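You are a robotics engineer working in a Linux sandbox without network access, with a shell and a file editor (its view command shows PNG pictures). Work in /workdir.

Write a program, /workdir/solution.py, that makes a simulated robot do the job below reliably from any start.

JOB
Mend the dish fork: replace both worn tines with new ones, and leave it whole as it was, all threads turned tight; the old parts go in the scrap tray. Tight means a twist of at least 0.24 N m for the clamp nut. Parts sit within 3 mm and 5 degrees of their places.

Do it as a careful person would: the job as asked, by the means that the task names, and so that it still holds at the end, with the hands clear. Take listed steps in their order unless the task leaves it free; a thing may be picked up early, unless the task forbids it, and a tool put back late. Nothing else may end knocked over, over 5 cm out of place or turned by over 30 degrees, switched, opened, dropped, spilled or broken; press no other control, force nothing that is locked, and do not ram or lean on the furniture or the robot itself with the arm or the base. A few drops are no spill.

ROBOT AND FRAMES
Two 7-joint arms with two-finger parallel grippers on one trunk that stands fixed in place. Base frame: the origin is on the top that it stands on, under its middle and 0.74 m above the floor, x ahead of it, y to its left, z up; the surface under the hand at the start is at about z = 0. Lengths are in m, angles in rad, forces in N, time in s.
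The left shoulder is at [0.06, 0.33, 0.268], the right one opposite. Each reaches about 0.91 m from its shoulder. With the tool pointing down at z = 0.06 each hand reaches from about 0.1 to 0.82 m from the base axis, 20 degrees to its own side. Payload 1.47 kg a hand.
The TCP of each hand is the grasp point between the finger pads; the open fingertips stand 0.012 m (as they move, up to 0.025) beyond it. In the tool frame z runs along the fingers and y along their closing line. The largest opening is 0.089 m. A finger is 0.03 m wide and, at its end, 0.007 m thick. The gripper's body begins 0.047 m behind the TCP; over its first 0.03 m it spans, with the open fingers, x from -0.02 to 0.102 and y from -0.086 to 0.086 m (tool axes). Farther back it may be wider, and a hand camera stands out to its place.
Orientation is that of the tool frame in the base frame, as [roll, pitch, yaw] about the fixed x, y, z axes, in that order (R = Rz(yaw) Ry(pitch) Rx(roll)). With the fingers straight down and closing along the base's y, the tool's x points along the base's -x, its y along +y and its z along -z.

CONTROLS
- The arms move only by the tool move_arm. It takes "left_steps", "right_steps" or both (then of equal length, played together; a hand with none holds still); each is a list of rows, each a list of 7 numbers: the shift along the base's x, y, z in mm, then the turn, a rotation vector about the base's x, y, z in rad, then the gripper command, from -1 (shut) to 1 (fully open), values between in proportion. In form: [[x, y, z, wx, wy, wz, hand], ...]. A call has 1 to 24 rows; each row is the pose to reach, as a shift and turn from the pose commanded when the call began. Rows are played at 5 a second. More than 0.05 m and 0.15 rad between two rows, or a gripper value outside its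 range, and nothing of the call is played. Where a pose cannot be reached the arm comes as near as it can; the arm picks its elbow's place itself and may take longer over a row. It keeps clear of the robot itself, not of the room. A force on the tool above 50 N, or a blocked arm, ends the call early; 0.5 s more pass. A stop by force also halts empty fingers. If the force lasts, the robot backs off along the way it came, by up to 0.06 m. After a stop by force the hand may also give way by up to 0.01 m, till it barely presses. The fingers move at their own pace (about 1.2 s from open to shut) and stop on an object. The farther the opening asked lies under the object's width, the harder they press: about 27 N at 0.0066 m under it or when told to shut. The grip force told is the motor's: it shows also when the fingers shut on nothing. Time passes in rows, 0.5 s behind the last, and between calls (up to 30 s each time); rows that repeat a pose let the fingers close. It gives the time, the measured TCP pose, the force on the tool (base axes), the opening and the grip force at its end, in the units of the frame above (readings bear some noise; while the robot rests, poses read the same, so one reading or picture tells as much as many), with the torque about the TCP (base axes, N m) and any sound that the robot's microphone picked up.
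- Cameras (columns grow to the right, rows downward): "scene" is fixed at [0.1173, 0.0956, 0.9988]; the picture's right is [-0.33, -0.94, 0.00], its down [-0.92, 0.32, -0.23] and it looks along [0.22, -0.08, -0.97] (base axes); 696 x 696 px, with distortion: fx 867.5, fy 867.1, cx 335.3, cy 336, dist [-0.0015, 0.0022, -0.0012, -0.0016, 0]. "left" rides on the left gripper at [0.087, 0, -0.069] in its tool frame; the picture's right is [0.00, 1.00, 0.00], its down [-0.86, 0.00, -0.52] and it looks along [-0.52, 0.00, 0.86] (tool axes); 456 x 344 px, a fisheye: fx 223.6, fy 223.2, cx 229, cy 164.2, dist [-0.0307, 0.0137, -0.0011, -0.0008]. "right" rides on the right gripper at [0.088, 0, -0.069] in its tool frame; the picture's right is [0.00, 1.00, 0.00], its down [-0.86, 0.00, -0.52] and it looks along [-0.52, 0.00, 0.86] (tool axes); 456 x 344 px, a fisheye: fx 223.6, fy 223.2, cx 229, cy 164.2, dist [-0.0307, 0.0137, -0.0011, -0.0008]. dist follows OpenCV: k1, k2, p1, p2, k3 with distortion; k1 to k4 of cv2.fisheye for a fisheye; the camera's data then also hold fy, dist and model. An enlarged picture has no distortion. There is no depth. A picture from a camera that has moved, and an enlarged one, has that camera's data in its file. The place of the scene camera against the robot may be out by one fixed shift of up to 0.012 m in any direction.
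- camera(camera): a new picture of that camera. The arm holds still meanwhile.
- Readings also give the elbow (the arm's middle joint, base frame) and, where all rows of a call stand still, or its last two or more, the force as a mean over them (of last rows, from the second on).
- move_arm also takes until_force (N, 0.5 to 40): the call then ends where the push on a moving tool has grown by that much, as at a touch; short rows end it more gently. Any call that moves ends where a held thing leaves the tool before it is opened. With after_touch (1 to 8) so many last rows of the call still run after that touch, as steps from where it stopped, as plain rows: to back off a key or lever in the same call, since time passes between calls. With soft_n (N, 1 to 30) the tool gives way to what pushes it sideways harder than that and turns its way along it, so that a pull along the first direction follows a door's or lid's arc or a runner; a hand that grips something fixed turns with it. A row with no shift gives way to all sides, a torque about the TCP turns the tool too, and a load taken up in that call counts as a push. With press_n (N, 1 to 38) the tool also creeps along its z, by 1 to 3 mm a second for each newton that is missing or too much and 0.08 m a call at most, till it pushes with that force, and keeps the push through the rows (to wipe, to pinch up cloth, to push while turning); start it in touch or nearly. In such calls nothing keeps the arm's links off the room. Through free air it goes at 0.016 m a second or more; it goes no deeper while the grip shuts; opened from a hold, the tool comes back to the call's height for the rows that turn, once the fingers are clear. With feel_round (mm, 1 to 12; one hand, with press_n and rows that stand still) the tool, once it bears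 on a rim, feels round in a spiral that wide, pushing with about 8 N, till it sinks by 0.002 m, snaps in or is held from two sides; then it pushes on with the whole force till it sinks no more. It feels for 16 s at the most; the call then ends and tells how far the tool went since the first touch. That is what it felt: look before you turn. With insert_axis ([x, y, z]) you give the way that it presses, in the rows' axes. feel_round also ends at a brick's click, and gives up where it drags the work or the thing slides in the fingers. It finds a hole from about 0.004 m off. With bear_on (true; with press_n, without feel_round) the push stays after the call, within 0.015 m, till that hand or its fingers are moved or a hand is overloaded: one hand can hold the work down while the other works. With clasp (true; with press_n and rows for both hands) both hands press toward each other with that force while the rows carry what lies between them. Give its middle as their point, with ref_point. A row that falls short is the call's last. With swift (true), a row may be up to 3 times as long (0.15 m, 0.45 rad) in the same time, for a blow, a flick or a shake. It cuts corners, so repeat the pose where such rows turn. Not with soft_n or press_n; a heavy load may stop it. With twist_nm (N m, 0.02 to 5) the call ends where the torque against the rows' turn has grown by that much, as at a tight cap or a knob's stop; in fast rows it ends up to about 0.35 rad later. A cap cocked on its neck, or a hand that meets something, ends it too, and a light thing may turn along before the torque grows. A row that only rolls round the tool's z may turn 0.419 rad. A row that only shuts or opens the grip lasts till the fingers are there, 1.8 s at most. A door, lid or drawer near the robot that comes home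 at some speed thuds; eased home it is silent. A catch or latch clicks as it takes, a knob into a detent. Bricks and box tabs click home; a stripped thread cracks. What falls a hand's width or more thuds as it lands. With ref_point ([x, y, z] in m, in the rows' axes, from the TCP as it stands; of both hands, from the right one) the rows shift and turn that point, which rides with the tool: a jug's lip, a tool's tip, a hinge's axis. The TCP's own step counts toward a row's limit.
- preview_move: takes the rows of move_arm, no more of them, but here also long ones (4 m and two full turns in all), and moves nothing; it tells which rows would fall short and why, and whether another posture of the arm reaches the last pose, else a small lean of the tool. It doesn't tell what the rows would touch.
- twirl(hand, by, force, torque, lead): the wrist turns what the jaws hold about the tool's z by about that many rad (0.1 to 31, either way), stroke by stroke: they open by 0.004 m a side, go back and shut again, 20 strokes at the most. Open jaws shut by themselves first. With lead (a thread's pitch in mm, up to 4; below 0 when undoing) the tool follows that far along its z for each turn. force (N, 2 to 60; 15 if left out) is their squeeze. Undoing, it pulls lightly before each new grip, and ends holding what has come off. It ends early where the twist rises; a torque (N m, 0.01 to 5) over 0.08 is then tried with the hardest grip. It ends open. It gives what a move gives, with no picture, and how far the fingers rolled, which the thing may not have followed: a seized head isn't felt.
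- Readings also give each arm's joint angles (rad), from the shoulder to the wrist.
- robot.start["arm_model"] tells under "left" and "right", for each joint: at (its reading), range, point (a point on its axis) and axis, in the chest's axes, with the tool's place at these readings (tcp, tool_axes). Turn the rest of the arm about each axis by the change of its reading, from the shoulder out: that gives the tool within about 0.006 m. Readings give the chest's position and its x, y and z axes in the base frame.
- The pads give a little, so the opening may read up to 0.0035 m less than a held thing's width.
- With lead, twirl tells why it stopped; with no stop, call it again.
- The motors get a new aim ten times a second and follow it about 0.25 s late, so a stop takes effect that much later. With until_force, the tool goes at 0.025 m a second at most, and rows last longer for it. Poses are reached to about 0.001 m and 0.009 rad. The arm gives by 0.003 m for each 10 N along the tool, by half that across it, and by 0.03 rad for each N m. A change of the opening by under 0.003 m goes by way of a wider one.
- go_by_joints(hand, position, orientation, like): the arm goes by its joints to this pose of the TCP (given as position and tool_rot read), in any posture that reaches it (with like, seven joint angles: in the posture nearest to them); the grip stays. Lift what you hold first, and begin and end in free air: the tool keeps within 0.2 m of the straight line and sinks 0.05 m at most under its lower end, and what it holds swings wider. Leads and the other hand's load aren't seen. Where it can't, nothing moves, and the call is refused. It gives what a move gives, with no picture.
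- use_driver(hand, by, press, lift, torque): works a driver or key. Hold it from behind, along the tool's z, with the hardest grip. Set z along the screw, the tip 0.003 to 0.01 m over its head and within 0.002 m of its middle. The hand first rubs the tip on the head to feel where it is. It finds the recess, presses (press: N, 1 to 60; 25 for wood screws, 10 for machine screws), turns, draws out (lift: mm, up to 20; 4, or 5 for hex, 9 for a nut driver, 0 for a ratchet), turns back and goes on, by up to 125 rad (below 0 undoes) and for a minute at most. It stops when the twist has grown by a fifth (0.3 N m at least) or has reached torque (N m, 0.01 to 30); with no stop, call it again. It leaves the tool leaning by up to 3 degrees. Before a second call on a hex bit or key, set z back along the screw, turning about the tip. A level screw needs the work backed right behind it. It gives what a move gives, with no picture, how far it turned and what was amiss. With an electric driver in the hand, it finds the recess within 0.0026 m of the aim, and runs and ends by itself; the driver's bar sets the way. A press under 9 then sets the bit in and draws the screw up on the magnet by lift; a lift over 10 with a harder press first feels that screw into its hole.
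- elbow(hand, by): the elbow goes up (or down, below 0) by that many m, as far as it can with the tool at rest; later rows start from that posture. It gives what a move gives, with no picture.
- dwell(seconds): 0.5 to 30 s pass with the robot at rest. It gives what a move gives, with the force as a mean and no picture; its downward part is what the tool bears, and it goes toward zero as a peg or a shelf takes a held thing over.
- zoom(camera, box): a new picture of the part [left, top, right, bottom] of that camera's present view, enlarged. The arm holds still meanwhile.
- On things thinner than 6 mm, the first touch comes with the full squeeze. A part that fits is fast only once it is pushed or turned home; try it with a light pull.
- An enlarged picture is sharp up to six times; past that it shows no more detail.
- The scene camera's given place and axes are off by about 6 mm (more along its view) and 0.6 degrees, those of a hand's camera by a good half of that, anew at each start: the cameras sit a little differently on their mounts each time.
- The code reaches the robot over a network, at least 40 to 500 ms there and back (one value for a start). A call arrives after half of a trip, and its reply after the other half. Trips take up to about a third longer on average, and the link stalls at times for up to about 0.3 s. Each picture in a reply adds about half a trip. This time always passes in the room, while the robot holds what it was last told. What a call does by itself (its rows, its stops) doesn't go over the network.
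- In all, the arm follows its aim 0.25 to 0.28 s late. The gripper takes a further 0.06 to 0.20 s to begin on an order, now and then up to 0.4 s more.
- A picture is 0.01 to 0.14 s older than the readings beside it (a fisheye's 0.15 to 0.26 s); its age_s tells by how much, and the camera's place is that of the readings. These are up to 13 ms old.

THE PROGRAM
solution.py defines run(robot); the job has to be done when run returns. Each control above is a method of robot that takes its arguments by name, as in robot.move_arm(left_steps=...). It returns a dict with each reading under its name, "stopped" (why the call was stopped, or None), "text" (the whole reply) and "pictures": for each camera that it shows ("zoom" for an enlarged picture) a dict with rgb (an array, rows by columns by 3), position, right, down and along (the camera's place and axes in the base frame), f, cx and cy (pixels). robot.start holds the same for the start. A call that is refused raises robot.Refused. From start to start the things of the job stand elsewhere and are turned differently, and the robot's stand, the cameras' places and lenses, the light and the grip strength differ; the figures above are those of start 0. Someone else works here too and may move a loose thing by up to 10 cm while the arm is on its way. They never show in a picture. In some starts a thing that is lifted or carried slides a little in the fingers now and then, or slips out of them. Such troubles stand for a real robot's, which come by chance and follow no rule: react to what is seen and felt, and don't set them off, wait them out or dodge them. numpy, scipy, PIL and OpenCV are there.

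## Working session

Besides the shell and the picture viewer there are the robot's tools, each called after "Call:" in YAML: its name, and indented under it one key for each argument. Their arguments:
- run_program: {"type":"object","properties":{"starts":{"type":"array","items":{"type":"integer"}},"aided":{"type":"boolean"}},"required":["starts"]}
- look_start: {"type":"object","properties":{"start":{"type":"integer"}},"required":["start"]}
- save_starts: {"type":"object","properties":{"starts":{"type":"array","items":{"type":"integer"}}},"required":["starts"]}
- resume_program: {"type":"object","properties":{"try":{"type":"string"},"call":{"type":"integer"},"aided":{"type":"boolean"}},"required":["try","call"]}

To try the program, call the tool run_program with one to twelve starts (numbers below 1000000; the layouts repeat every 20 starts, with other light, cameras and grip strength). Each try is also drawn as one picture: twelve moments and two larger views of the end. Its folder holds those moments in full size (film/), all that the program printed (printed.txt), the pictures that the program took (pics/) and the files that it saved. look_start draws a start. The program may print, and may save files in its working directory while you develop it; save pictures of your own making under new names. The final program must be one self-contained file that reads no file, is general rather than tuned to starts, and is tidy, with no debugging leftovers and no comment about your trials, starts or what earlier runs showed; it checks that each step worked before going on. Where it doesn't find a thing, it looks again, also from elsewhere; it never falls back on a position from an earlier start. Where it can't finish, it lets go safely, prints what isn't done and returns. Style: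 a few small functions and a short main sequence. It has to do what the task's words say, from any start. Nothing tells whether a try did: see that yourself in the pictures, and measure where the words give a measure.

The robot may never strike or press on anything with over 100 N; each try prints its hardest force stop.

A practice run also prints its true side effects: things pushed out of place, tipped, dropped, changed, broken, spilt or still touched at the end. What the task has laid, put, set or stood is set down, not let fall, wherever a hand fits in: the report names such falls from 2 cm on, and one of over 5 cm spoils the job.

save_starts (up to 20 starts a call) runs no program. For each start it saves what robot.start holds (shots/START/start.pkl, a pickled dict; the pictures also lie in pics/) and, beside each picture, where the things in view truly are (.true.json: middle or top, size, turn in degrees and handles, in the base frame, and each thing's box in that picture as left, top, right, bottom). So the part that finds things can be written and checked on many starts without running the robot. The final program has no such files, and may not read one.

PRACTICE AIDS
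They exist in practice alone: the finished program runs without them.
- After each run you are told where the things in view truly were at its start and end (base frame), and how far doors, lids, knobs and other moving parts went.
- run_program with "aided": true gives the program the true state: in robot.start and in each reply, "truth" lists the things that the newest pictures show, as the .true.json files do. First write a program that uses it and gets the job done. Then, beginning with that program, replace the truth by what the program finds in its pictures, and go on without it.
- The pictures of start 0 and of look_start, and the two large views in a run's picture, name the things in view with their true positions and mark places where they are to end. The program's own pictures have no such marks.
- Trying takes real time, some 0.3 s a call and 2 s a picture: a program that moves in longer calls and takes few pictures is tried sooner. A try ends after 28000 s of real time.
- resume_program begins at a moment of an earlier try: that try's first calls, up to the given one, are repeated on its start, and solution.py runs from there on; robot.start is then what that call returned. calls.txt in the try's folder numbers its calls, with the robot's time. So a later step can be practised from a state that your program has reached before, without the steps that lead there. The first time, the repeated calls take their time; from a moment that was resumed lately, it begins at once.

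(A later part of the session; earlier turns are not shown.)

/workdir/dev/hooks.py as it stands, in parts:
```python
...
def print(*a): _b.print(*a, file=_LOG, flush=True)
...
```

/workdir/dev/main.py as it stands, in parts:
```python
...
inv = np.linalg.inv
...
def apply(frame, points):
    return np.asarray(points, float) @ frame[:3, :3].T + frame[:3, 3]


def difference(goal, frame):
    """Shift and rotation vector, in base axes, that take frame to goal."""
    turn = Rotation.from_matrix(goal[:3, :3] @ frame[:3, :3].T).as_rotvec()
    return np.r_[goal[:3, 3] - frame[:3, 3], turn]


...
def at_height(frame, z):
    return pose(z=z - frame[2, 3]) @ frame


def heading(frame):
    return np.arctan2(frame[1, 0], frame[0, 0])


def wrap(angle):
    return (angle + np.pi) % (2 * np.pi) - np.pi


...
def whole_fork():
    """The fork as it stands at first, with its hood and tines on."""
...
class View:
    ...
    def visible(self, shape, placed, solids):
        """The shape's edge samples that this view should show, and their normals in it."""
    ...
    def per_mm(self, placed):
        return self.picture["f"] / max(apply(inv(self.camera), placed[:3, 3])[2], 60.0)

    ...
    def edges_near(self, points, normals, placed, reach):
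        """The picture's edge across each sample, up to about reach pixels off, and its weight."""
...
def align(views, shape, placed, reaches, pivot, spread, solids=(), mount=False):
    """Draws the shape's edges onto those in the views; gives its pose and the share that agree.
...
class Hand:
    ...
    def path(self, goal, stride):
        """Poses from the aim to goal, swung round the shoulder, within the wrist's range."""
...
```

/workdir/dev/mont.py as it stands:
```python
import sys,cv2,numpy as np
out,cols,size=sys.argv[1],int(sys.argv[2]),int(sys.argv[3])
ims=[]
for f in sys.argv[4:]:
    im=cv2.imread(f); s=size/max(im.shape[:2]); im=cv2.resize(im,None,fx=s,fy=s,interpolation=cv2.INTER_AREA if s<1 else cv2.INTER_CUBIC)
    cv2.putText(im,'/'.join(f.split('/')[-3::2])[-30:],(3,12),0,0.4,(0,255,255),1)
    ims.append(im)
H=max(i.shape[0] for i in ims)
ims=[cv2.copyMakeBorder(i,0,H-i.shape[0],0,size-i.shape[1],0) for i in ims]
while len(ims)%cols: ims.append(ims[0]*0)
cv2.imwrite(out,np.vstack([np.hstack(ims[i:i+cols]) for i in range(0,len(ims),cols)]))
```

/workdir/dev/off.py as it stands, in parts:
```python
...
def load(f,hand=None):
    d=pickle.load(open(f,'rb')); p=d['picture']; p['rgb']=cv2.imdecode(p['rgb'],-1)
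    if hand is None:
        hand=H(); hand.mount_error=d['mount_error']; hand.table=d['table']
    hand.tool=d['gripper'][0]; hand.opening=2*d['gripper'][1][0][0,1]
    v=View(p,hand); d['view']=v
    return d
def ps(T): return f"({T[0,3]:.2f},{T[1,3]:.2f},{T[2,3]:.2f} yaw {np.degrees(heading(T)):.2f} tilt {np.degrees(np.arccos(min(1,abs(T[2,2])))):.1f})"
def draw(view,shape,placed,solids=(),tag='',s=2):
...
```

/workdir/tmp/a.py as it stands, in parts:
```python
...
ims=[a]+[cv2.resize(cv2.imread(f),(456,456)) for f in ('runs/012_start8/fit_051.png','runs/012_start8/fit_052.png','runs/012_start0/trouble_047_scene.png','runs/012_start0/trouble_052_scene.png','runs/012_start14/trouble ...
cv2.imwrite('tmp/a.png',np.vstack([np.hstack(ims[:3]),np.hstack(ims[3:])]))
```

```bash
cd /workdir; f() { sed -E 's/ q \[.*\] ez [0-9.]+//' | cut -c1-${1:-260}; }; for s in 1 2 4 9 16 10; do echo == $s; grep -A7 -B3 "^nut rests" runs/014_start$s/log.txt | f; done; echo; cat runs/014_start7/log.txt | head -12 | cut -c1-420
```

```text
== 1
  fit 56 NUT (295.8,-93.9,98.7 yaw 102.3 tilt 7.2) share 0.61 d [-0.75  4.73 -2.81  7.09  0.19 -1.34] cpu 0.5
    #242 531s move l [298.7 -99.9 112.9] rot -0.063 -0.106 -1.065 o 30.6 g 28 F [0.9, 0.0, 0.6] Tz -0.01  
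    #243 534s move l [ 299.2 -100.9  107.7] rot -0.063 -0.106 -1.065 o 30.6 g 28 F [-0.1, -0.1, 0.7] Tz 0.01 {'until_force': 4.0} ['stopped in row 10 (left hand): the force on the tool changed']
nut rests at 10.355127681238017
    #244 566s twir l [ 294.6 -104.7  110.8] rot -0.121 -0.070 -0.550 o 17.4 g 28 F [1.1, -0.1, 0.6] Tz -0.05 {'by': 30.787608005179976, 'lead': 1.25, 'torque': 0.36} ['fingers rolled: 5.76', 'strokes: 3', 'stopped: the grip shut on nothing']
the grip shut on nothing 13.455127681238011
    #245 568s move l [ 294.5 -104.6  169.6] rot -0.121 -0.072 -0.550 o 17.7 g 0 F [-0.6, -0.6, 0.2] Tz 0.02  
  fit 57 NUT (296.2,-99.1,77.2 yaw 97.0 tilt 0.0) share 0.18 d [-0.    0.   10.2   0.    0.    6.99] cpu 0.3
nut (np.float64(0.0), np.float64(0.0))
fit hood [sim 568 real 951]
pick hood [sim 568 real 951]
== 2
  fit 55 NUT (293.9,-98.7,101.5 yaw 74.0 tilt 4.2) share 0.78 d [-1.26  0.85  0.15  3.42  2.27 -0.18] cpu 0.6
    #221 590s move l [295.4 -98.8 108.9] rot 0.007 -0.070 -1.068 o 30.8 g 28 F [-0.7, 0.4, -0.5] Tz 0.01  
    #222 592s move l [296.3 -98.1 106.3] rot 0.007 -0.070 -1.068 o 30.8 g 28 F [0.4, -0.4, 1.4] Tz 0.01 {'until_force': 4.0} ['stopped in row 5 (left hand): the force on the tool changed ']
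nut rests at 13.055346404862064
    #223 614s twir l [ 284.5 -103.2  111.5] rot -0.007 -0.070 -1.244 o 16.8 g 28 F [-0.4, 0.2, 0.3] Tz 0.03 {'by': 30.787608005179976, 'lead': 1.25, 'torque': 0.36} ['fingers rolled: 3.316', 'strokes: 2', 'stopped: the grip shut on nothing']
the grip shut on nothing 18.255346404862053
    #224 616s move l [ 283.9 -103.   171.8] rot -0.008 -0.068 -1.243 o 16.8 g 0 F [-0.7, -0.2, 0.0] Tz 0.0  
  fit 56 NUT (295.7,-99.7,60.4 yaw 76.3 tilt 0.0) share 0.26 d [  0.     0.    -6.61   0.     0.   -13.81] cpu 0.3
nut (np.float64(0.0), np.float64(0.0))
fit hood [sim 616 real 968]
pick hood [sim 616 real 968]
== 4
  fit 57 NUT (296.0,101.4,106.6 yaw 120.8 tilt 2.1) share 0.80 d [-0.56  1.18  4.09  1.34  1.27 -0.  ] cpu 0.5
    #237 554s move l [296.6  99.7 105.1] rot 0.007 -0.033 -0.771 o 30.9 g 28 F [0.0, 0.4, -0.8] Tz -0.02  
    #238 556s move l [297.3  99.3 102.2] rot 0.007 -0.033 -0.771 o 30.9 g 28 F [-0.3, 0.7, 0.4] Tz 0.03 {'until_force': 4.0} ['stopped in row 5 (left hand): the force on the tool changed ']
nut rests at 12.732843612975799
    #239 584s twir l [300.8 106.6 103. ] rot 0.019 -0.033 -0.417 o 23.6 g 28 F [-0.2, -0.5, 0.2] Tz 0.01 {'by': 30.787608005179976, 'lead': 1.25, 'torque': 0.36} ['fingers rolled: 2.793', 'strokes: 2', 'stopped: the grip shut on nothing']
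the grip shut on nothing 13.532843612975796
    #240 586s move l [300.3 106.6 163.2] rot 0.022 -0.037 -0.417 o 23.0 g 0 F [-0.9, 0.1, 0.2] Tz 0.01  
  fit 58 NUT (296.2,101.1,61.5 yaw 97.8 tilt 0.0) share 0.28 d [ 0.    0.   -5.52  0.    0.    7.62] cpu 0.3
nut (np.float64(0.0), np.float64(0.0))
fit hood [sim 586 real 951]
pick hood [sim 586 real 951]
== 9
  fit 48 NUT (296.2,-50.0,101.7 yaw 107.2 tilt 0.4) share 0.84 d [-0.06  0.23  0.76  0.38 -0.21  0.3 ] cpu 0.5
    #198 500s move l [296.  -49.9 108.4] rot 0.002 -0.007 -1.014 o 31.0 g 28 F [-0.7, -0.5, 0.4] Tz 0.0  
    #199 502s move l [297.1 -49.4 106.5] rot 0.002 -0.007 -1.014 o 31.0 g 27 F [-0.3, 0.3, 0.7] Tz 0.0 {'until_force': 4.0} ['stopped in row 6 (left hand): the force on the tool changed ']
nut rests at 13.954979470771292
    #200 523s twir l [301.7 -42.8 108. ] rot 0.007 -0.009 -0.668 o 18.6 g 28 F [-0.6, 0.6, 1.1] Tz -0.03 {'by': 30.787608005179976, 'lead': 1.25, 'torque': 0.36} ['fingers rolled: 2.793', 'strokes: 2', 'stopped: the grip shut on nothing']
the grip shut on nothing 15.454979470771292
    #201 525s move l [301.9 -44.  168. ] rot 0.007 -0.010 -0.666 o 18.2 g 0 F [-0.4, 0.7, 0.5] Tz -0.05  
  fit 49 NUT (296.4,-49.9,60.5 yaw 73.8 tilt 0.0) share 0.28 d [ -0.     0.    -6.52   0.     0.   -16.49] cpu 0.2
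nut (np.float64(0.0), np.float64(0.0))
fit hood [sim 525 real 933]
pick hood [sim 525 real 933]
== 16
  fit 48 NUT (293.9,102.6,100.5 yaw 121.3 tilt 6.5) share 0.74 d [-1.91  2.85 -1.88  4.49  4.66  0.66] cpu 0.5
    #215 576s move l [296.  100.  111.9] rot 0.001 -0.110 -0.771 o 31.1 g 28 F [-0.1, 0.2, 0.1] Tz -0.03  
    #216 578s move l [296.6 101.  107.3] rot 0.001 -0.108 -0.771 o 31.1 g 28 F [0.1, 0.3, 0.5] Tz 0.01 {'until_force': 4.0} ['stopped in row 8 (left hand): the force on the tool changed ']
nut rests at 11.209223021540396
    #217 601s twir l [301.7 104.2 109. ] rot 0.054 -0.105 -1.122 o 18.7 g 28 F [0.3, 0.2, 0.0] Tz 0.01 {'by': 30.787608005179976, 'lead': 1.25, 'torque': 0.36} ['fingers rolled: 3.491', 'strokes: 2', 'stopped: the grip shut on nothing']
the grip shut on nothing 12.909223021540384
    #218 603s move l [302.3 103.9 168.8] rot 0.054 -0.105 -1.122 o 18.2 g 0 F [0.0, 0.2, 0.2] Tz -0.02  
  fit 49 NUT (296.1,100.7,65.1 yaw 95.3 tilt 0.0) share 0.18 d [-0.    0.   -1.89  0.    0.    5.25] cpu 0.3
nut (np.float64(0.0), np.float64(0.0))
fit hood [sim 603 real 943]
pick hood [sim 603 real 943]
== 10
    #224 538s move l [ 296.5 -100.3  107.9] rot 0.009 -0.004 -1.061 o 31.0 g 27 F [0.2, 0.6, -0.8] Tz 0.0  
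    #225 539s move l [ 296.1 -101.3  108.9] rot 0.009 -0.003 -1.070 o 31.0 g 28 F [1.3, 0.6, 0.4] Tz -0.01  
    #226 541s move l [ 296.1 -101.2  107.1] rot 0.009 -0.002 -1.070 o 31.0 g 28 F [0.2, -0.5, -0.2] Tz 0.01 {'until_force': 4.0} ['stopped in row 5 (left hand): the force on the tool changed ']
nut rests at 13.88742976788535
    #227 606s twir l [296.1 -99.9 103.5] rot 0.002 0.011 2.426 o 46.1 g 0 F [-0.5, 0.8, -0.6] Tz -0.01 {'by': 30.787608005179976, 'lead': 1.25, 'torque': 0.36} ['fingers rolled: 18.5', 'strokes: 7']
 10.287429767885357
    #228 670s twir l [295.8 -99.4 100.5] rot -0.001 0.011 1.888 o 47.2 g 0 F [-0.1, -0.9, 0.1] Tz 0.01 {'by': 30.787608005179976, 'lead': 1.25, 'torque': 0.36} ['fingers rolled: 16.232', 'strokes: 6']
 7.287429767885357
    #229 708s twir l [296.3 -99.8  99.4] rot 0.011 0.003 2.768 o 47.2 g 0 F [0.1, 0.7, 0.6] Tz -0.02 {'by': 30.787608005179976, 'lead': 1.25, 'torque': 0.36} ['fingers rolled: 5.428', 'strokes: 4', 'stopped: the twist at the wrist rose to the torque asked for'
the twist at the wrist rose to the torque asked for 6.187429767885362
    #230 710s move l [295.4 -99.4 159.3] rot 0.011 0.003 2.770 o 47.2 g 0 F [0.7, -0.7, -0.2] Tz -0.02  

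  spot FORK ['(276.0,123.0,45.0 yaw 89.0 tilt 0.0)', '(327.0,123.0,45.0 yaw 91.7 tilt 0.0)']
    #1 3s move r [ 432.3 -329.   349.8] rot 0.000 -0.002 3.141 o 88.9 g 0 F [0.0, 0.3, 0.0] Tz 0.03 q [-0.9, -0.5, 0.7, 2.0, 0.3, 1.5, 2.8] ez 0.54  
    #2 7s move r [ 407.8 -400.6  350.3] rot 0.001 -0.002 1.676 o 88.9 g 0 F [-0.4, 0.0, 0.3] Tz -0.02 q [-2.6, -1.7, 0.4, 1.9, 1.2, 2.7, 3.1] ez 0.28  ["right hand out of reach, approached as far as the arm can: row 12 (row 12: the arm would meet the robot's body; short by 0.003 m and 0.07 rad)"]
    #3 8s move r [ 407.6 -400.5  350.7] rot -0.002 -0.002 1.677 o 88.9 g 0 F [-0.1, 0.5, 0.9] Tz -0.01 q [-2.6, -1.7, 0.4, 1.9, 1.2, 2.7, 3.1] ez 0.28  ["right hand out of reach, approached as far as the arm can: row 1 (row 1: the arm would meet the robot's body; short by 0.006 m and 0.122 rad)"]
    #4 9s move r [ 407.6 -400.5  350.7] rot -0.002 -0.002 1.677 o 88.9 g 0 F [0.9, 0.2, -0.2] Tz -0.04 q [-2.6, -1.7, 0.4, 1.9, 1.2, 2.7, 3.1] ez 0.28  ["right hand out of reach, approached as far as the arm can: row 1 (row 1: the arm would meet the robot's body; short by 0.006 m and 0.122 rad)"]
TROUBLE the right hand did not arrive (None)
Traceback (most recent call last):
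  File "solution.py", line 974, in run
    try: _run(_STATE['robot'])
         ~~~~^^^^^^^^^^^^^^^^^
  File "solution.py", line 879, in run
    right.travel(pose(250, -550, 350) @ DOWN, height=350)
```

```bash
cd /workdir; R=runs/014_start; python dev/mont.py tmp/m.png 4 456 ${R}1/fit_056.png ${R}2/fit_055.png ${R}4/fit_057.png ${R}16/fit_048.png ${R}9/fit_048.png ${R}1/fit_057.png ${R}2/fit_056.png ${R}9/fit_049.png;  grep -h "fit .* NUT" runs/014_start{1,2,4,16,9,10,14,17}/log.txt | cut -c1-140
```

```text
  fit 16 NUT (295.8,-98.3,67.0 yaw 89.8 tilt 0.0) share 0.83 d [-0.41  0.85  0.    0.    0.   -0.19] cpu 0.3
  fit 17 NUT (176.4,-36.3,31.0 yaw 91.9 tilt 0.2) share 0.88 d [-0.29  2.79  1.18 -0.07  0.08 -0.41] cpu 0.4
  fit 18 NUT (177.9,-39.6,0.0 yaw 92.5 tilt 0.0) share 0.84 d [ 1.77 -0.53  0.    0.    0.    2.5 ] cpu 0.3
  fit 55 NUT (177.8,-39.8,0.0 yaw 92.2 tilt 0.0) share 0.83 d [-0.1  -0.19  0.    0.    0.   -0.37] cpu 0.5
  fit 56 NUT (295.8,-93.9,98.7 yaw 102.3 tilt 7.2) share 0.61 d [-0.75  4.73 -2.81  7.09  0.19 -1.34] cpu 0.5
  fit 57 NUT (296.2,-99.1,77.2 yaw 97.0 tilt 0.0) share 0.18 d [-0.    0.   10.2   0.    0.    6.99] cpu 0.3
  fit 16 NUT (295.1,-98.6,67.0 yaw 90.8 tilt 0.0) share 0.84 d [-0.57  1.15  0.    0.    0.    0.61] cpu 0.3
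  fit 17 NUT (413.5,-98.1,31.4 yaw 115.0 tilt 1.0) share 0.85 d [-1.28  1.58  2.73 -0.59 -0.65  0.22] cpu 0.5
  fit 18 NUT (416.6,-100.3,0.0 yaw 84.8 tilt 0.0) share 0.85 d [ 0.99 -0.6   0.    0.    0.   -5.32] cpu 0.3
  fit 54 NUT (416.7,-100.4,0.0 yaw 84.9 tilt 0.0) share 0.83 d [ 0.05 -0.14  0.    0.    0.    0.12] cpu 0.3
  fit 55 NUT (293.9,-98.7,101.5 yaw 74.0 tilt 4.2) share 0.78 d [-1.26  0.85  0.15  3.42  2.27 -0.18] cpu 0.6
  fit 56 NUT (295.7,-99.7,60.4 yaw 76.3 tilt 0.0) share 0.26 d [  0.     0.    -6.61   0.     0.   -13.81] cpu 0.3
  fit 16 NUT (294.6,101.5,67.0 yaw 90.2 tilt 0.0) share 0.81 d [-1.65  0.44  0.    0.    0.    0.07] cpu 0.3
  fit 17 NUT (155.6,-36.0,29.1 yaw 89.8 tilt 0.5) share 0.86 d [-0.29  2.51  1.45  0.59 -0.01  0.21] cpu 0.4
  fit 18 NUT (155.8,-39.8,0.0 yaw 89.8 tilt 0.0) share 0.79 d [-0.41 -0.87  0.    0.    0.   -0.37] cpu 0.3
  fit 56 NUT (155.9,-40.1,0.0 yaw 89.8 tilt 0.0) share 0.83 d [ 0.07 -0.29  0.    0.    0.    0.05] cpu 0.4
  fit 57 NUT (296.0,101.4,106.6 yaw 120.8 tilt 2.1) share 0.80 d [-0.56  1.18  4.09  1.34  1.27 -0.  ] cpu 0.5
  fit 58 NUT (296.2,101.1,61.5 yaw 97.8 tilt 0.0) share 0.28 d [ 0.    0.   -5.52  0.    0.    7.62] cpu 0.3
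  fit 16 NUT (295.9,101.4,67.0 yaw 89.8 tilt 0.0) share 0.85 d [-0.26  0.66  0.    0.    0.   -0.24] cpu 0.3
  fit 17 NUT (156.2,61.3,29.0 yaw 94.6 tilt 0.3) share 0.88 d [-0.14  1.25  1.76  0.3   0.26 -0.17] cpu 0.5
  fit 18 NUT (156.1,60.4,0.0 yaw 94.7 tilt 0.0) share 0.85 d [-0.   -0.35  0.    0.    0.    4.65] cpu 0.3
  fit 47 NUT (156.0,60.2,0.0 yaw 94.2 tilt 0.0) share 0.83 d [-0.17 -0.13  0.    0.    0.   -0.46] cpu 0.4
  fit 48 NUT (293.9,102.6,100.5 yaw 121.3 tilt 6.5) share 0.74 d [-1.91  2.85 -1.88  4.49  4.66  0.66] cpu 0.5
  fit 49 NUT (296.1,100.7,65.1 yaw 95.3 tilt 0.0) share 0.18 d [-0.    0.   -1.89  0.    0.    5.25] cpu 0.3
  fit 16 NUT (295.4,-49.2,67.0 yaw 90.3 tilt 0.0) share 0.90 d [-0.95  0.66  0.    0.    0.    0.  ] cpu 0.3
  fit 17 NUT (177.2,-49.2,28.8 yaw 91.9 tilt 1.1) share 0.87 d [-0.25  1.11  1.31 -0.9  -0.1  -0.02] cpu 0.5
  fit 18 NUT (175.7,-50.4,0.0 yaw 91.8 tilt 0.0) share 0.86 d [-0.67 -0.52  0.    0.    0.    1.56] cpu 0.3
  fit 47 NUT (175.5,-50.2,0.0 yaw 91.6 tilt 0.0) share 0.84 d [-0.23  0.18  0.    0.    0.   -0.26] cpu 0.3
  fit 48 NUT (296.2,-50.0,101.7 yaw 107.2 tilt 0.4) share 0.84 d [-0.06  0.23  0.76  0.38 -0.21  0.3 ] cpu 0.5
  fit 49 NUT (296.4,-49.9,60.5 yaw 73.8 tilt 0.0) share 0.28 d [ -0.     0.    -6.52   0.     0.   -16.49] cpu 0.2
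  fit 16 NUT (296.5,-99.2,67.0 yaw 90.1 tilt 0.0) share 0.81 d [-0.41  0.84  0.    0.    0.    0.01] cpu 0.3
  fit 17 NUT (435.6,-139.4,30.1 yaw 113.5 tilt 0.9) share 0.86 d [-0.76  1.52  1.4   0.77 -0.6  -0.2 ] cpu 0.5
  fit 18 NUT (437.4,-139.8,0.0 yaw 83.5 tilt 0.0) share 0.82 d [ 0.5   0.21  0.    0.    0.   -6.67] cpu 0.3
  fit 54 NUT (437.5,-139.5,0.0 yaw 83.4 tilt 0.0) share 0.78 d [ 0.09  0.29  0.    0.    0.   -0.06] cpu 0.4
  fit 55 NUT (297.9,-99.3,103.0 yaw 73.4 tilt 0.4) share 0.81 d [ 0.55  0.78  0.68  0.03  0.52 -0.31] cpu 0.5
  fit 56 NUT (296.9,-100.0,68.4 yaw 85.0 tilt 0.0) share 0.81 d [-0.    0.    1.42  0.    0.   -5.17] cpu 0.4
  fit 16 NUT (295.0,101.2,67.0 yaw 90.3 tilt 0.0) share 0.84 d [-0.42  1.06  0.    0.    0.    0.08] cpu 0.4
  fit 17 NUT (434.1,-19.4,28.6 yaw 121.6 tilt 0.5) share 0.89 d [-1.35  1.12  1.11  0.47 -0.43 -0.27] cpu 0.5
  fit 18 NUT (435.2,-20.4,0.0 yaw 91.2 tilt 0.0) share 0.78 d [-0.29 -0.53  0.    0.    0.    1.01] cpu 0.3
  fit 49 NUT (435.3,-20.6,0.0 yaw 91.2 tilt 0.0) share 0.75 d [ 0.09 -0.23  0.    0.    0.   -0.  ] cpu 0.3
  fit 50 NUT (295.7,100.3,103.1 yaw 90.1 tilt 1.5) share 0.70 d [ 0.08 -0.25  1.15 -1.05 -1.02 -0.19] cpu 0.5
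  fit 51 NUT (295.5,100.1,68.2 yaw 80.2 tilt 0.0) share 0.87 d [  0.    -0.     1.18   0.     0.   -10.  ] cpu 0.3
  fit 14 NUT (294.0,200.1,67.0 yaw 89.9 tilt 0.0) share 0.83 d [-0.95  0.14  0.    0.    0.   -0.08] cpu 0.3
  fit 15 NUT (171.5,81.8,29.0 yaw 99.2 tilt 1.0) share 0.85 d [-1.99  1.59  0.59  0.96  0.54 -0.74] cpu 0.5
  fit 16 NUT (176.0,78.9,0.0 yaw 99.5 tilt 0.0) share 0.79 d [ 1.06 -1.13  0.    0.    0.    9.49] cpu 0.3
  fit 49 NUT (176.3,78.7,0.0 yaw 99.1 tilt 0.0) share 0.81 d [ 0.23 -0.19  0.    0.    0.   -0.36] cpu 0.3
  fit 50 NUT (292.8,200.5,102.5 yaw 135.9 tilt 0.7) share 0.85 d [-1.64  0.18  0.28  0.5   0.65 -0.  ] cpu 0.5
  fit 51 NUT (295.0,200.0,68.6 yaw 73.7 tilt 0.0) share 0.85 d [  0.     0.     1.58   0.     0.   -16.32] cpu 0.3
```

View /workdir/tmp/m.png

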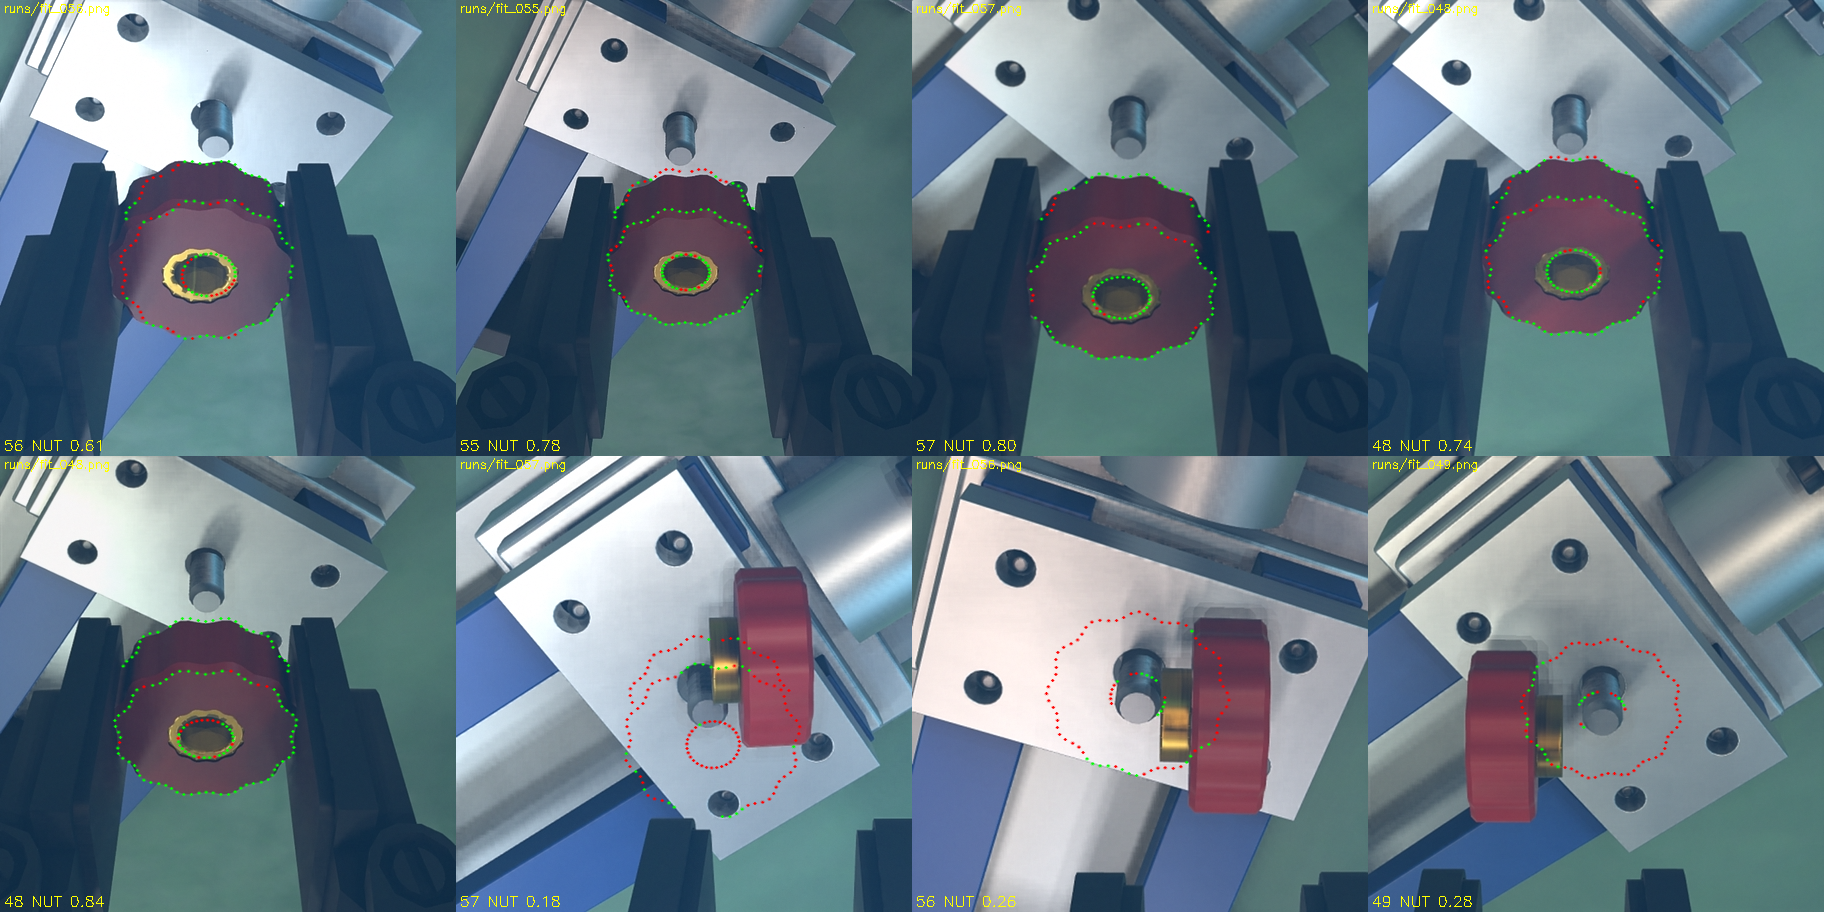

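```bash
cd /workdir; cat > dev/cal.py <<'EOF'
import sys,glob; sys.path.insert(0,'dev')
from off import *
import re
def views_of(run):
    hand=None; vs=[]
    for f in sorted(glob.glob(run+'/fit_*.pkl'))[:14]:
        d=pickle.load(open(f,'rb'))
        if d['shape']!='FORK': break
        if d['spread'][2]==0: continue
        d=load(f,hand); hand=d['view'].hand; vs.append(d)
    nxt=pickle.load(open(f,'rb')); hand.mount_error=nxt['mount_error']
    fork=at_height(nxt['guess'],0)
    return vs,fork
if __name__=='__main__':
    shape=whole_fork(); acc={}
    for run in sorted(glob.glob('runs/014_*')):
        if run.endswith('start7'): continue
        vs,fork=views_of(run); out=[]
        for d in vs:
            v=d['view']
            p,s=align([v],shape,fork,(0.7,0.5),fork,(5,5,5,0,0,0.02))
            out.append(np.round((inv(fork)@p)[:3,3],1).tolist()+[round(s,2)])
            # residual per edge
            pts,nn=v.visible(shape,fork,()); e,w=v.edges_near(pts,nn,fork,1.2*v.per_mm(fork))
        print(run[-7:],ps(fork),out)
    ims=[draw(d['view'],shape,fork,s=1.4) for d in vs]
    cv2.imwrite('tmp/a.png',np.vstack([np.hstack(ims[:3]),np.hstack((ims+ims)[3:6])]))
EOF
python dev/cal.py
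```

```text
_start1 (296.18,-99.10,0.00 yaw 90.02 tilt 0.0) [[0.3, -0.1, -0.3, 0.69], [0.1, -0.1, -0.2, 0.65], [-0.2, -0.0, -0.2, 0.67], [0.0, 0.1, -0.3, 0.59], [0.0, -0.1, 0.2, 0.71], [0.1, 0.2, -0.5, 0.57]]
start10 (296.92,-100.00,0.00 yaw 90.13 tilt 0.0) [[0.3, 0.1, -0.3, 0.69], [-0.0, -0.1, -0.1, 0.63], [-0.2, -0.1, -0.4, 0.64], [0.2, 0.1, -0.5, 0.58], [-0.7, 0.2, -0.8, 0.64], [-0.3, 0.1, -0.2, 0.59]]
start14 (295.46,100.14,0.00 yaw 90.21 tilt 0.0) [[0.1, -0.2, -0.4, 0.69], [0.2, 0.0, -0.0, 0.59], [-0.1, -0.0, -0.2, 0.65], [0.1, 0.1, -0.1, 0.6], [0.1, -0.0, 0.2, 0.67], [-0.7, -0.1, -0.5, 0.71]]
start16 (296.15,100.70,0.00 yaw 90.05 tilt 0.0) [[0.3, 0.0, -0.4, 0.72], [0.1, 0.0, 0.1, 0.6], [-0.4, -0.0, -0.3, 0.66], [-0.0, -0.0, -0.0, 0.68], [0.1, -0.0, 0.1, 0.63], [-0.1, -0.1, -0.2, 0.59]]
start17 (294.96,199.99,0.00 yaw 90.02 tilt 0.0) [[0.3, 0.2, -0.6, 0.73], [-0.0, -0.1, 0.0, 0.65], [0.1, 0.1, -0.1, 0.59], [-0.0, -0.1, 0.2, 0.65], [-1.0, 0.3, -1.1, 0.71]]
_start2 (295.66,-99.70,0.00 yaw 90.15 tilt 0.0) [[0.3, -0.3, -0.4, 0.78], [0.1, 0.0, -0.4, 0.69], [-0.4, -0.2, -0.7, 0.68], [0.1, 0.2, -0.6, 0.7], [-0.2, 0.1, -0.1, 0.63], [-0.5, 0.0, -0.1, 0.58]]
_start3 (295.98,-100.35,0.00 yaw 90.14 tilt 0.0) [[0.3, -0.1, -0.3, 0.72], [0.2, -0.0, -0.1, 0.73], [-0.2, -0.1, -0.4, 0.69], [-0.0, 0.1, -0.4, 0.64], [-0.3, -0.1, -0.2, 0.58], [-0.3, 0.3, 0.0, 0.65]]
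_start4 (296.24,101.07,0.00 yaw 90.15 tilt 0.0) [[0.0, -0.0, -0.0, 0.79], [0.1, -0.2, 0.1, 0.69], [0.0, 0.1, 0.0, 0.63], [-0.1, 0.1, -0.2, 0.63], [-0.2, 0.1, -0.4, 0.68], [-0.5, 0.4, -0.5, 0.59]]
_start5 (295.89,100.00,0.00 yaw 90.03 tilt 0.0) [[0.2, -0.0, -0.3, 0.8], [0.2, 0.0, -0.1, 0.68], [-0.3, -0.1, -0.3, 0.63], [-0.0, -0.1, 0.1, 0.61], [-0.0, 0.1, -0.1, 0.64], [-0.2, 0.1, -0.0, 0.64]]
_start6 (296.57,-100.43,0.00 yaw 90.09 tilt 0.0) [[0.0, -0.1, -0.3, 0.8], [0.3, -0.4, -0.7, 0.64], [-0.0, -0.1, -0.1, 0.64], [0.1, -0.1, 0.2, 0.59], [-0.3, 0.1, -0.2, 0.57], [0.0, 0.1, -0.1, 0.63]]
_start9 (296.39,-49.91,0.00 yaw 90.25 tilt 0.0) [[-0.3, -0.0, 0.1, 0.78], [0.8, -0.1, -0.3, 0.76], [-0.0, 0.0, -0.2, 0.7], [0.2, 0.1, 0.0, 0.57], [0.2, -0.6, 0.4, 0.63], [-0.1, 0.0, 0.3, 0.68]]
```

View /workdir/tmp/a.png

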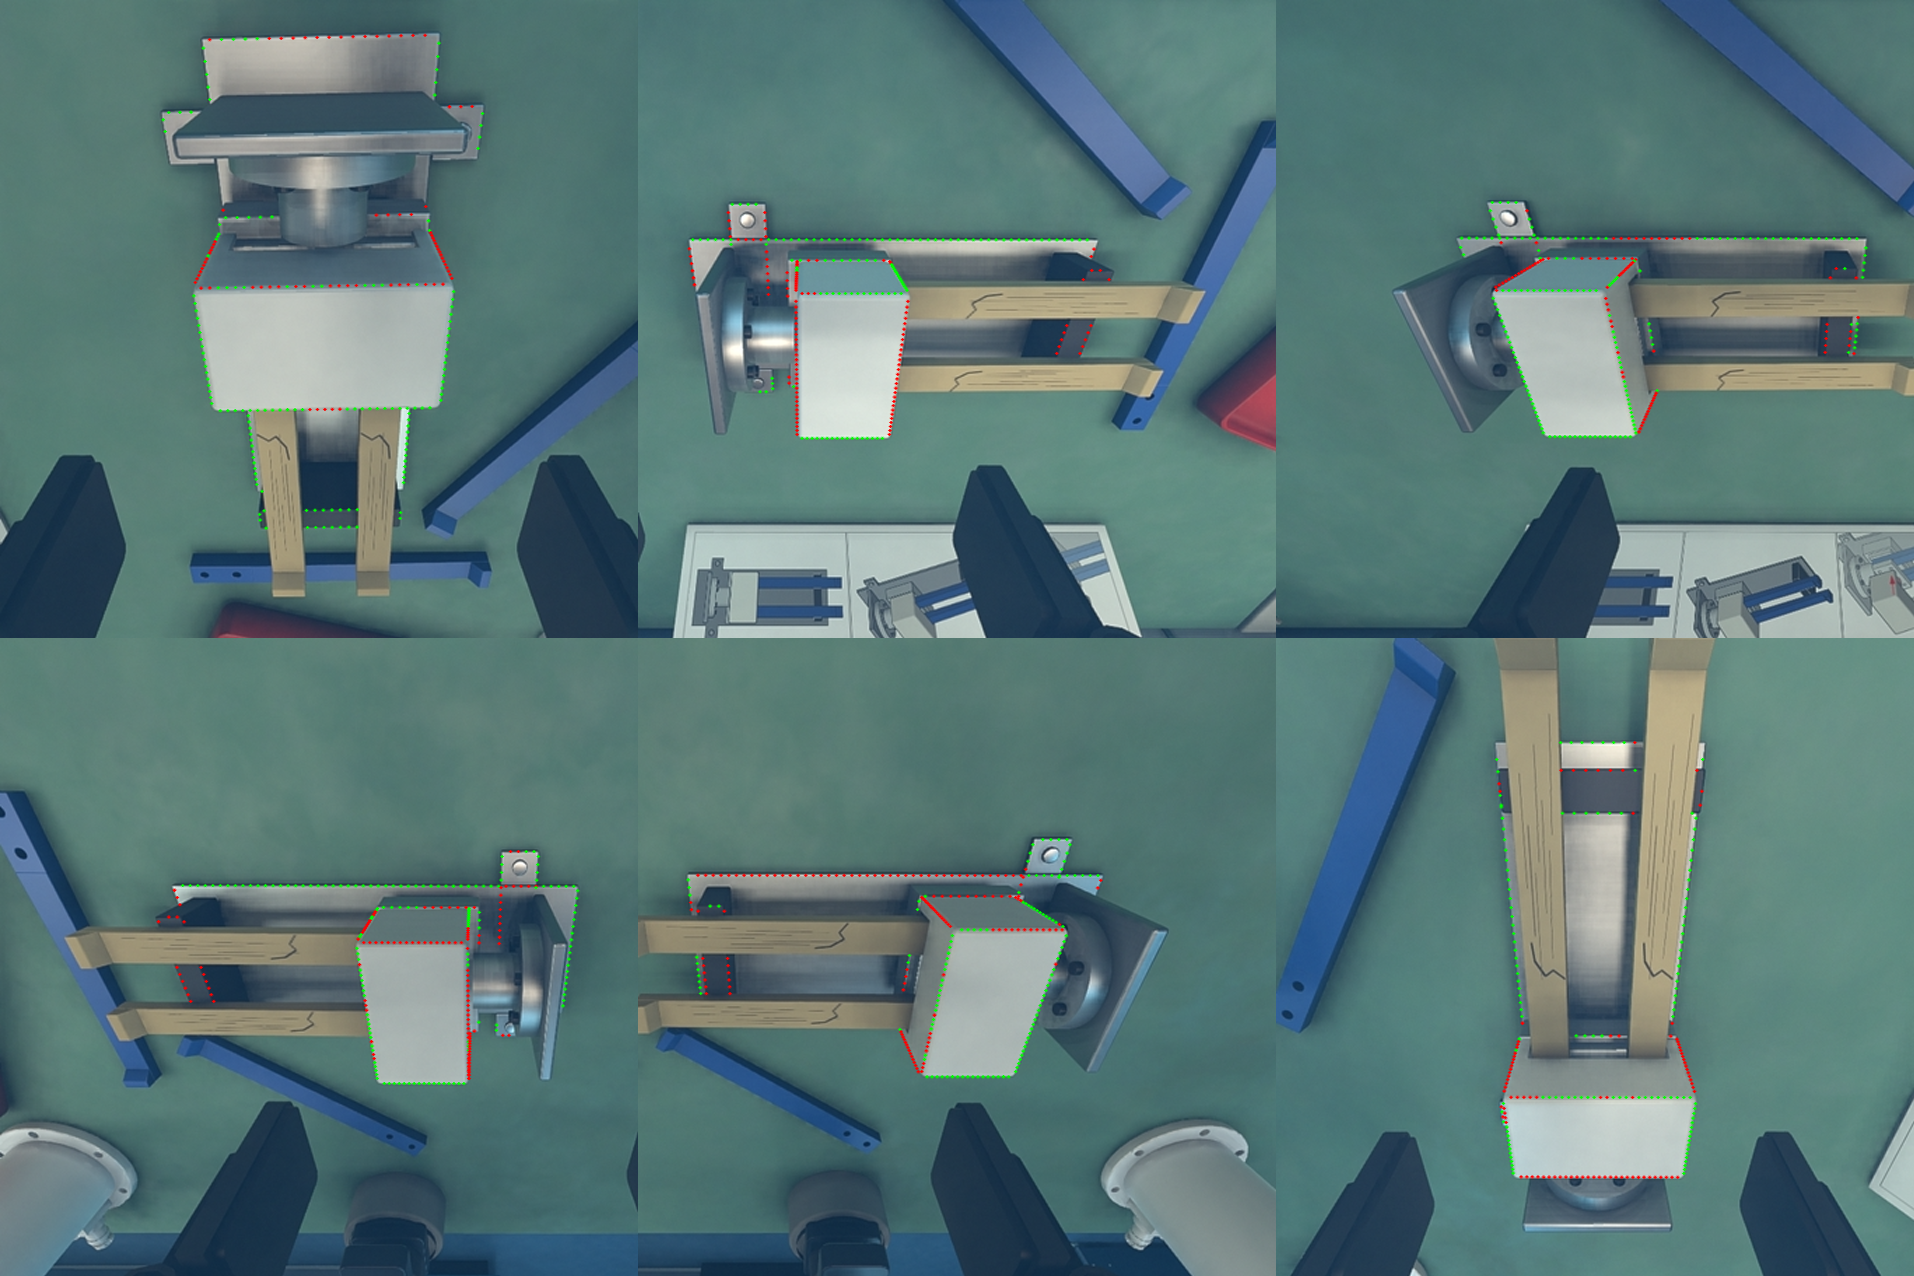

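```bash
cd /workdir; cat > dev/bias.py <<'EOF'
import sys,glob,collections; sys.path.insert(0,'dev')
from off import *
acc=collections.defaultdict(list)
for run in sorted(glob.glob(f'runs/{sys.argv[1]}_*')):
    for f in sorted(glob.glob(run+'/fit_*.pkl')):
        d=pickle.load(open(f,'rb'))
        if d['held'] and d['shape']!='TRAY':
            T=d['gripper'][0]; g=inv(T)@d['guess']; p=inv(T)@d['placed']
            e=difference(p,g); yaw=np.degrees(wrap(4*heading(p))/4)
            acc[d['shape']].append((run[-2:]+f[-7:-4],*e[:3],p[1,3],*np.degrees(e[3:5]),yaw,d['share']))
for k,v in acc.items():
    a=np.array([x[1:] for x in v]); print(k,len(v),'cols dx dy dz yabs droll dpitch yaw share'); print('  med',np.median(a,0),'\n  mad',1.48*np.median(abs(a-np.median(a,0)),0))
    for x in v:
        if abs(np.array(x[1:4])-np.median(a,0)[:3]).max()>2 or abs(x[6]-np.median(a,0)[5])>3 or x[-1]<0.7: print('   ',x[0],np.array(x[1:]))
EOF
python dev/bias.py 014
```

```text
HOOD 44 cols dx dy dz yabs droll dpitch yaw share
  med [-0.5  -0.08  0.02 -0.7   0.05 -0.1   0.03  0.9 ] 
  mad [0.52 0.47 0.32 0.63 0.16 0.25 0.15 0.07]
    t1061 [-0.69  0.06 -3.72 -0.59  0.59 -0.89 -0.26  0.92]
    10014 [-0.41 -0.02  4.35  0.13 -0.06 -0.05  0.04  0.96]
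    t2062 [-0.54  0.5   3.05  0.23 -0.3  -1.41 -0.56  0.83]
    t4062 [-2.47 -0.88 -0.6  -1.67  0.92 -4.73  0.35  0.77]
    t4064 [-1.05  0.27  5.1  -1.4  -0.51  0.6  -0.06  0.9 ]
NUT 18 cols dx dy dz yabs droll dpitch yaw share
  med [-1.44 -0.19 -1.13 -0.24  0.03 -0.25 15.09  0.85] 
  mad [1.34 0.45 0.86 0.3  0.22 0.8  0.47 0.04]
    t1056 [-4.49 -1.61  2.83 -0.36  3.25 -6.31 16.38  0.61]
    16048 [-3.35 -0.71  1.89 -0.39 -0.02 -6.47 14.61  0.74]
    t2055 [ -1.36   0.69  -0.15   0.83  -0.32  -4.1  -44.88   0.78]
    t4057 [-1.24 -0.47 -4.09 -0.61  0.07 -1.84 15.07  0.8 ]
PLATE 19 cols dx dy dz yabs droll dpitch yaw share
  med [ 0.37 -0.04 -1.01  0.01 -0.03 -0.21 -0.03  0.99] 
  mad [0.46 0.63 0.34 0.59 0.04 0.07 0.1  0.02]
WORN_TINE 19 cols dx dy dz yabs droll dpitch yaw share
  med [ 0.38 -0.29 -0.75 -0.32  0.    0.91 -0.02  1.  ] 
  mad [0.81 0.74 0.31 0.77 0.02 0.23 0.08 0.  ]
NEW_TINE 18 cols dx dy dz yabs droll dpitch yaw share
  med [ 0.3   0.17 -0.98 -0.25 -0.    0.84 -0.01  0.95] 
  mad [0.44 0.7  0.44 0.43 0.03 0.3  0.11 0.04]
```

```bash
cd /workdir; cat > tmp/a.py <<'EOF'
import sys,glob,collections; sys.path.insert(0,'dev')
from off import *
for run in sorted(glob.glob(f'runs/014_*')):
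    out=[]
    for f in sorted(glob.glob(run+'/fit_*.pkl')):
        d=pickle.load(open(f,'rb'))
        if d['held'] and d['shape']!='TRAY':
            T=d['gripper'][0]; g=inv(T)@d['guess']; p=inv(T)@d['placed']
            mid=apply(p,(70 if 'TINE' in d['shape'] else 0,0,35 if d['shape']=='HOOD' else 6))
            out.append(f"{d['shape'][:2]} {mid[1]:.1f}")
    print(run[-2:],' '.join(out[:13]))
EOF
python tmp/a.py; f() { sed -E 's/ q \[.*\] ez [0-9.]+//; s/ F \[.*Tz [-0-9.]+//' | cut -c1-${1:-200}; }; grep -B7 "new tine stopped\|new tine sits" runs/014_start1/log.txt | f;  grep -B5 "plate stopped" runs/014_start2/log.txt | f; grep -B5 -A14 "hood stopped" runs/014_start10/log.txt | f; grep -B5 "hood stopped 37" runs/014_start9/log.txt | f
```

```text
t1 HO -0.8 NU -0.6 PL -0.4 WO -0.8 WO -0.8 NE -0.7 NE -0.5 NE -0.5 NE -0.3 PL -0.1 NU -0.0 HO -0.7 HO -0.3
10 HO 0.2 NU -0.3 PL -0.7 WO 0.0 WO 0.1 NE -0.7 NE -0.9 PL -0.4 NU -0.6 HO 0.3 HO 0.3
14 HO -0.6 NU 0.2 PL 0.6 WO -0.6 WO -0.2 NE 0.2 NE -0.4 PL 0.6 NU -0.0 HO -0.0
16 HO -0.9 NU -0.3 PL -0.1 WO -0.9 WO -0.9 NE -0.2 NE -0.3 PL 0.2 NU -0.4 HO -0.5 HO -0.9 HO -0.5 HO -0.3
17 HO 0.4 NU 1.1 PL 1.3 WO 0.5 WO 0.2 NE 1.2 NE 1.3 PL 1.1 NU 0.6 HO 0.1
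t2 HO -0.1 NU -0.0 PL 0.4 WO -0.2 WO -0.2 NE 0.4 NE 0.4 PL 0.6 PL 0.3 NU 0.8 HO -0.3 HO -0.3 HO 0.0
t3 HO 0.3 NU 0.4 PL -0.0 WO 0.6
t4 HO -1.0 NU -0.3 PL 0.2 WO -0.9 WO -0.8 NE -0.6 NE -0.2 PL -0.0 NU -0.6 HO -0.7 HO -1.0 HO -1.1 HO -1.2
t5 
t6 HO 0.7 NU -0.3 PL -0.7 WO 0.2 WO 0.6
t7 
t9 HO -0.2 NU -0.1 PL -0.4 WO -0.5 WO -0.4 NE -0.4 NE -0.1 PL -0.1 NU -0.2 HO -0.1 HO -0.6 HO -0.5 HO -0.2
    #147 406s move l [387.9  -7.2 140.2] rot -0.001 0.003 -1.220 o 20.2 g 28  
    #148 407s move l [269.8 -30.2 142.9] rot 0.002 0.000 -1.566 o 20.2 g 28  
    #149 408s move l [269.5 -29.9 113.8] rot 0.002 0.000 -1.566 o 20.2 g 28  
  fit 36 NEW_TINE (270.6,-99.3,87.5 yaw 90.3 tilt 1.5) share 0.96 d [-0.27 -0.46  1.39 -1.43  0.03  0.37] cpu 0.5
    #151 410s move l [269.2 -31.5  96. ] rot 0.000 0.025 -1.574 o 20.2 g 28  
    #152 411s move l [269.5 -30.3  94.8] rot 0.000 0.025 -1.574 o 20.2 g 28  
    #153 413s move l [268.9 -31.3  90.5] rot 0.002 0.016 -1.573 o 20.2 g 28 {'until_force': 5.0} ['stopped in row 5 (left hand): the force on the tool changed ']
TROUBLE the new tine stopped 17 mm short of its place
--
    #182 450s move l [321.5 -28.5  91.8] rot -0.000 0.028 -1.569 o 20.1 g 28  
    #183 453s move l [321.1 -28.6  73. ] rot 0.002 0.024 -1.568 o 20.1 g 28 {'until_force': 5.0} ['stopped in row 12 (left hand): the force on the tool changed']
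    #184 454s move l [319.8 -28.2  72.9] rot 0.002 0.024 -1.568 o 33.2 g 0  
    #185 456s move l [320.4 -27.6 134.9] rot 0.002 0.022 -1.568 o 33.2 g 0  
  fit 44 NEW_TINE (321.2,-99.1,45.0 yaw 91.0 tilt 0.0) share 0.86 d [-0.99 -0.    0.    0.    0.    0.99] cpu 0.3
  fit 45 NEW_TINE (318.1,76.8,45.0 yaw -89.0 tilt 0.0) share 0.54 d [-3.99 -2.15  0.    0.    0.    0.97] cpu 0.3
new tine 2.5204705283660545 0.9858834027217596
TROUBLE the new tine sits 2.5 mm out of place
  fit 50 PLATE (296.1,-99.3,102.5 yaw 90.2 tilt 0.0) share 1.00 d [-0.16  0.45  0.78 -0.01 -0.03  0.06] cpu 0.4
    #193 546s move l [296.3 -99.7 100.9] rot -0.004 0.000 -1.566 o 75.8 g 28  
    #194 548s move l [ 296.  -101.   100.8] rot -0.004 0.000 -1.566 o 75.8 g 28  
    #195 549s move l [ 296.  -100.9  100.8] rot -0.004 0.000 -1.566 o 75.8 g 27  
    #196 551s move l [ 296.1 -100.6   97.5] rot -0.004 0.002 -1.566 o 75.8 g 27 {'until_force': 5.0} ['stopped in row 4 (left hand): the force on the tool changed ']
TROUBLE the clamp plate stopped 23 mm short of its place
    #243 732s move l [297.  -99.  159.4] rot -0.002 0.003 0.002 o 55.2 g 28  
  fit 58 HOOD (296.2,-99.3,106.5 yaw 90.2 tilt 0.1) share 0.91 d [-0.56 -0.68 -0.24  0.05  0.07  0.07] cpu 0.5
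    #245 734s move l [297.4 -99.2 140.2] rot -0.004 -0.004 0.002 o 55.2 g 28  
    #246 738s move l [ 297.4 -100.8  100.8] rot -0.002 -0.004 0.002 o 55.2 g 28 {'until_force': 22} 
    #247 741s move l [ 297.3 -100.7   94.9] rot 0.007 0.007 0.000 o 55.2 g 27 {'until_force': 22} ['stopped in row 9 (left hand): the force on the tool changed ']
TROUBLE the hood stopped 5 mm short of its place
    #250 743s move l [296.9 -99.9 125. ] rot -0.006 0.002 0.000 o 55.2 g 28  
fit hood [sim 743 real 1100]
pick hood [sim 743 real 1100]
place hood [sim 743 real 1100]
    #251 744s move l [298.  -99.6 161.2] rot -0.009 -0.007 0.000 o 55.2 g 28  
  fit 60 HOOD (297.7,-100.5,107.9 yaw 90.3 tilt 1.0) share 0.83 d [-0.07 -0.27 -0.32 -0.38  1.13  0.2 ] cpu 0.5
    #253 746s move l [ 295.6 -100.1  142. ] rot -0.005 -0.019 0.000 o 55.2 g 27  
    #254 747s move l [296.9 -99.9 141.9] rot 0.004 -0.023 0.000 o 55.2 g 27  
    #255 748s move l [296.9 -99.9 142. ] rot 0.004 -0.023 0.000 o 55.2 g 28  
    #256 749s move l [ 296.8 -100.3  141.7] rot 0.004 -0.022 -0.009 o 55.2 g 28  
    #257 750s move l [ 296.  -100.   140.4] rot 0.004 -0.022 -0.009 o 55.2 g 28  
    #258 755s move l [296.3 -99.6 101.2] rot 0.004 -0.022 -0.009 o 55.2 g 27 {'until_force': 22} 
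    #259 757s move l [ 296.  -100.3   89.9] rot -0.000 -0.006 -0.007 o 55.2 g 28 {'until_force': 22} ['heard: snap']
    #260 759s move l [ 296.1 -100.2   89.9] rot -0.001 -0.002 -0.007 o 72.5 g 0  
    #213 542s move l [296.4 -49.4 159.3] rot -0.002 0.000 0.006 o 55.3 g 28  
  fit 51 HOOD (295.5,-49.1,105.9 yaw 90.0 tilt 1.4) share 0.83 d [-0.98  0.09 -0.3   0.44  1.18 -0.37] cpu 0.4
    #215 544s move l [296.5 -50.1 140.8] rot -0.011 -0.023 0.005 o 55.3 g 27  
    #216 544s move l [296.3 -50.2 141.2] rot -0.011 -0.023 0.014 o 55.3 g 28  
    #217 548s move l [298.9 -52.9 127.8] rot -0.002 -0.038 0.018 o 55.7 g 28 {'until_force': 22} ['stopped in row 15 (left hand): the force on the tool changed']
TROUBLE the hood stopped 37 mm short of its place
```

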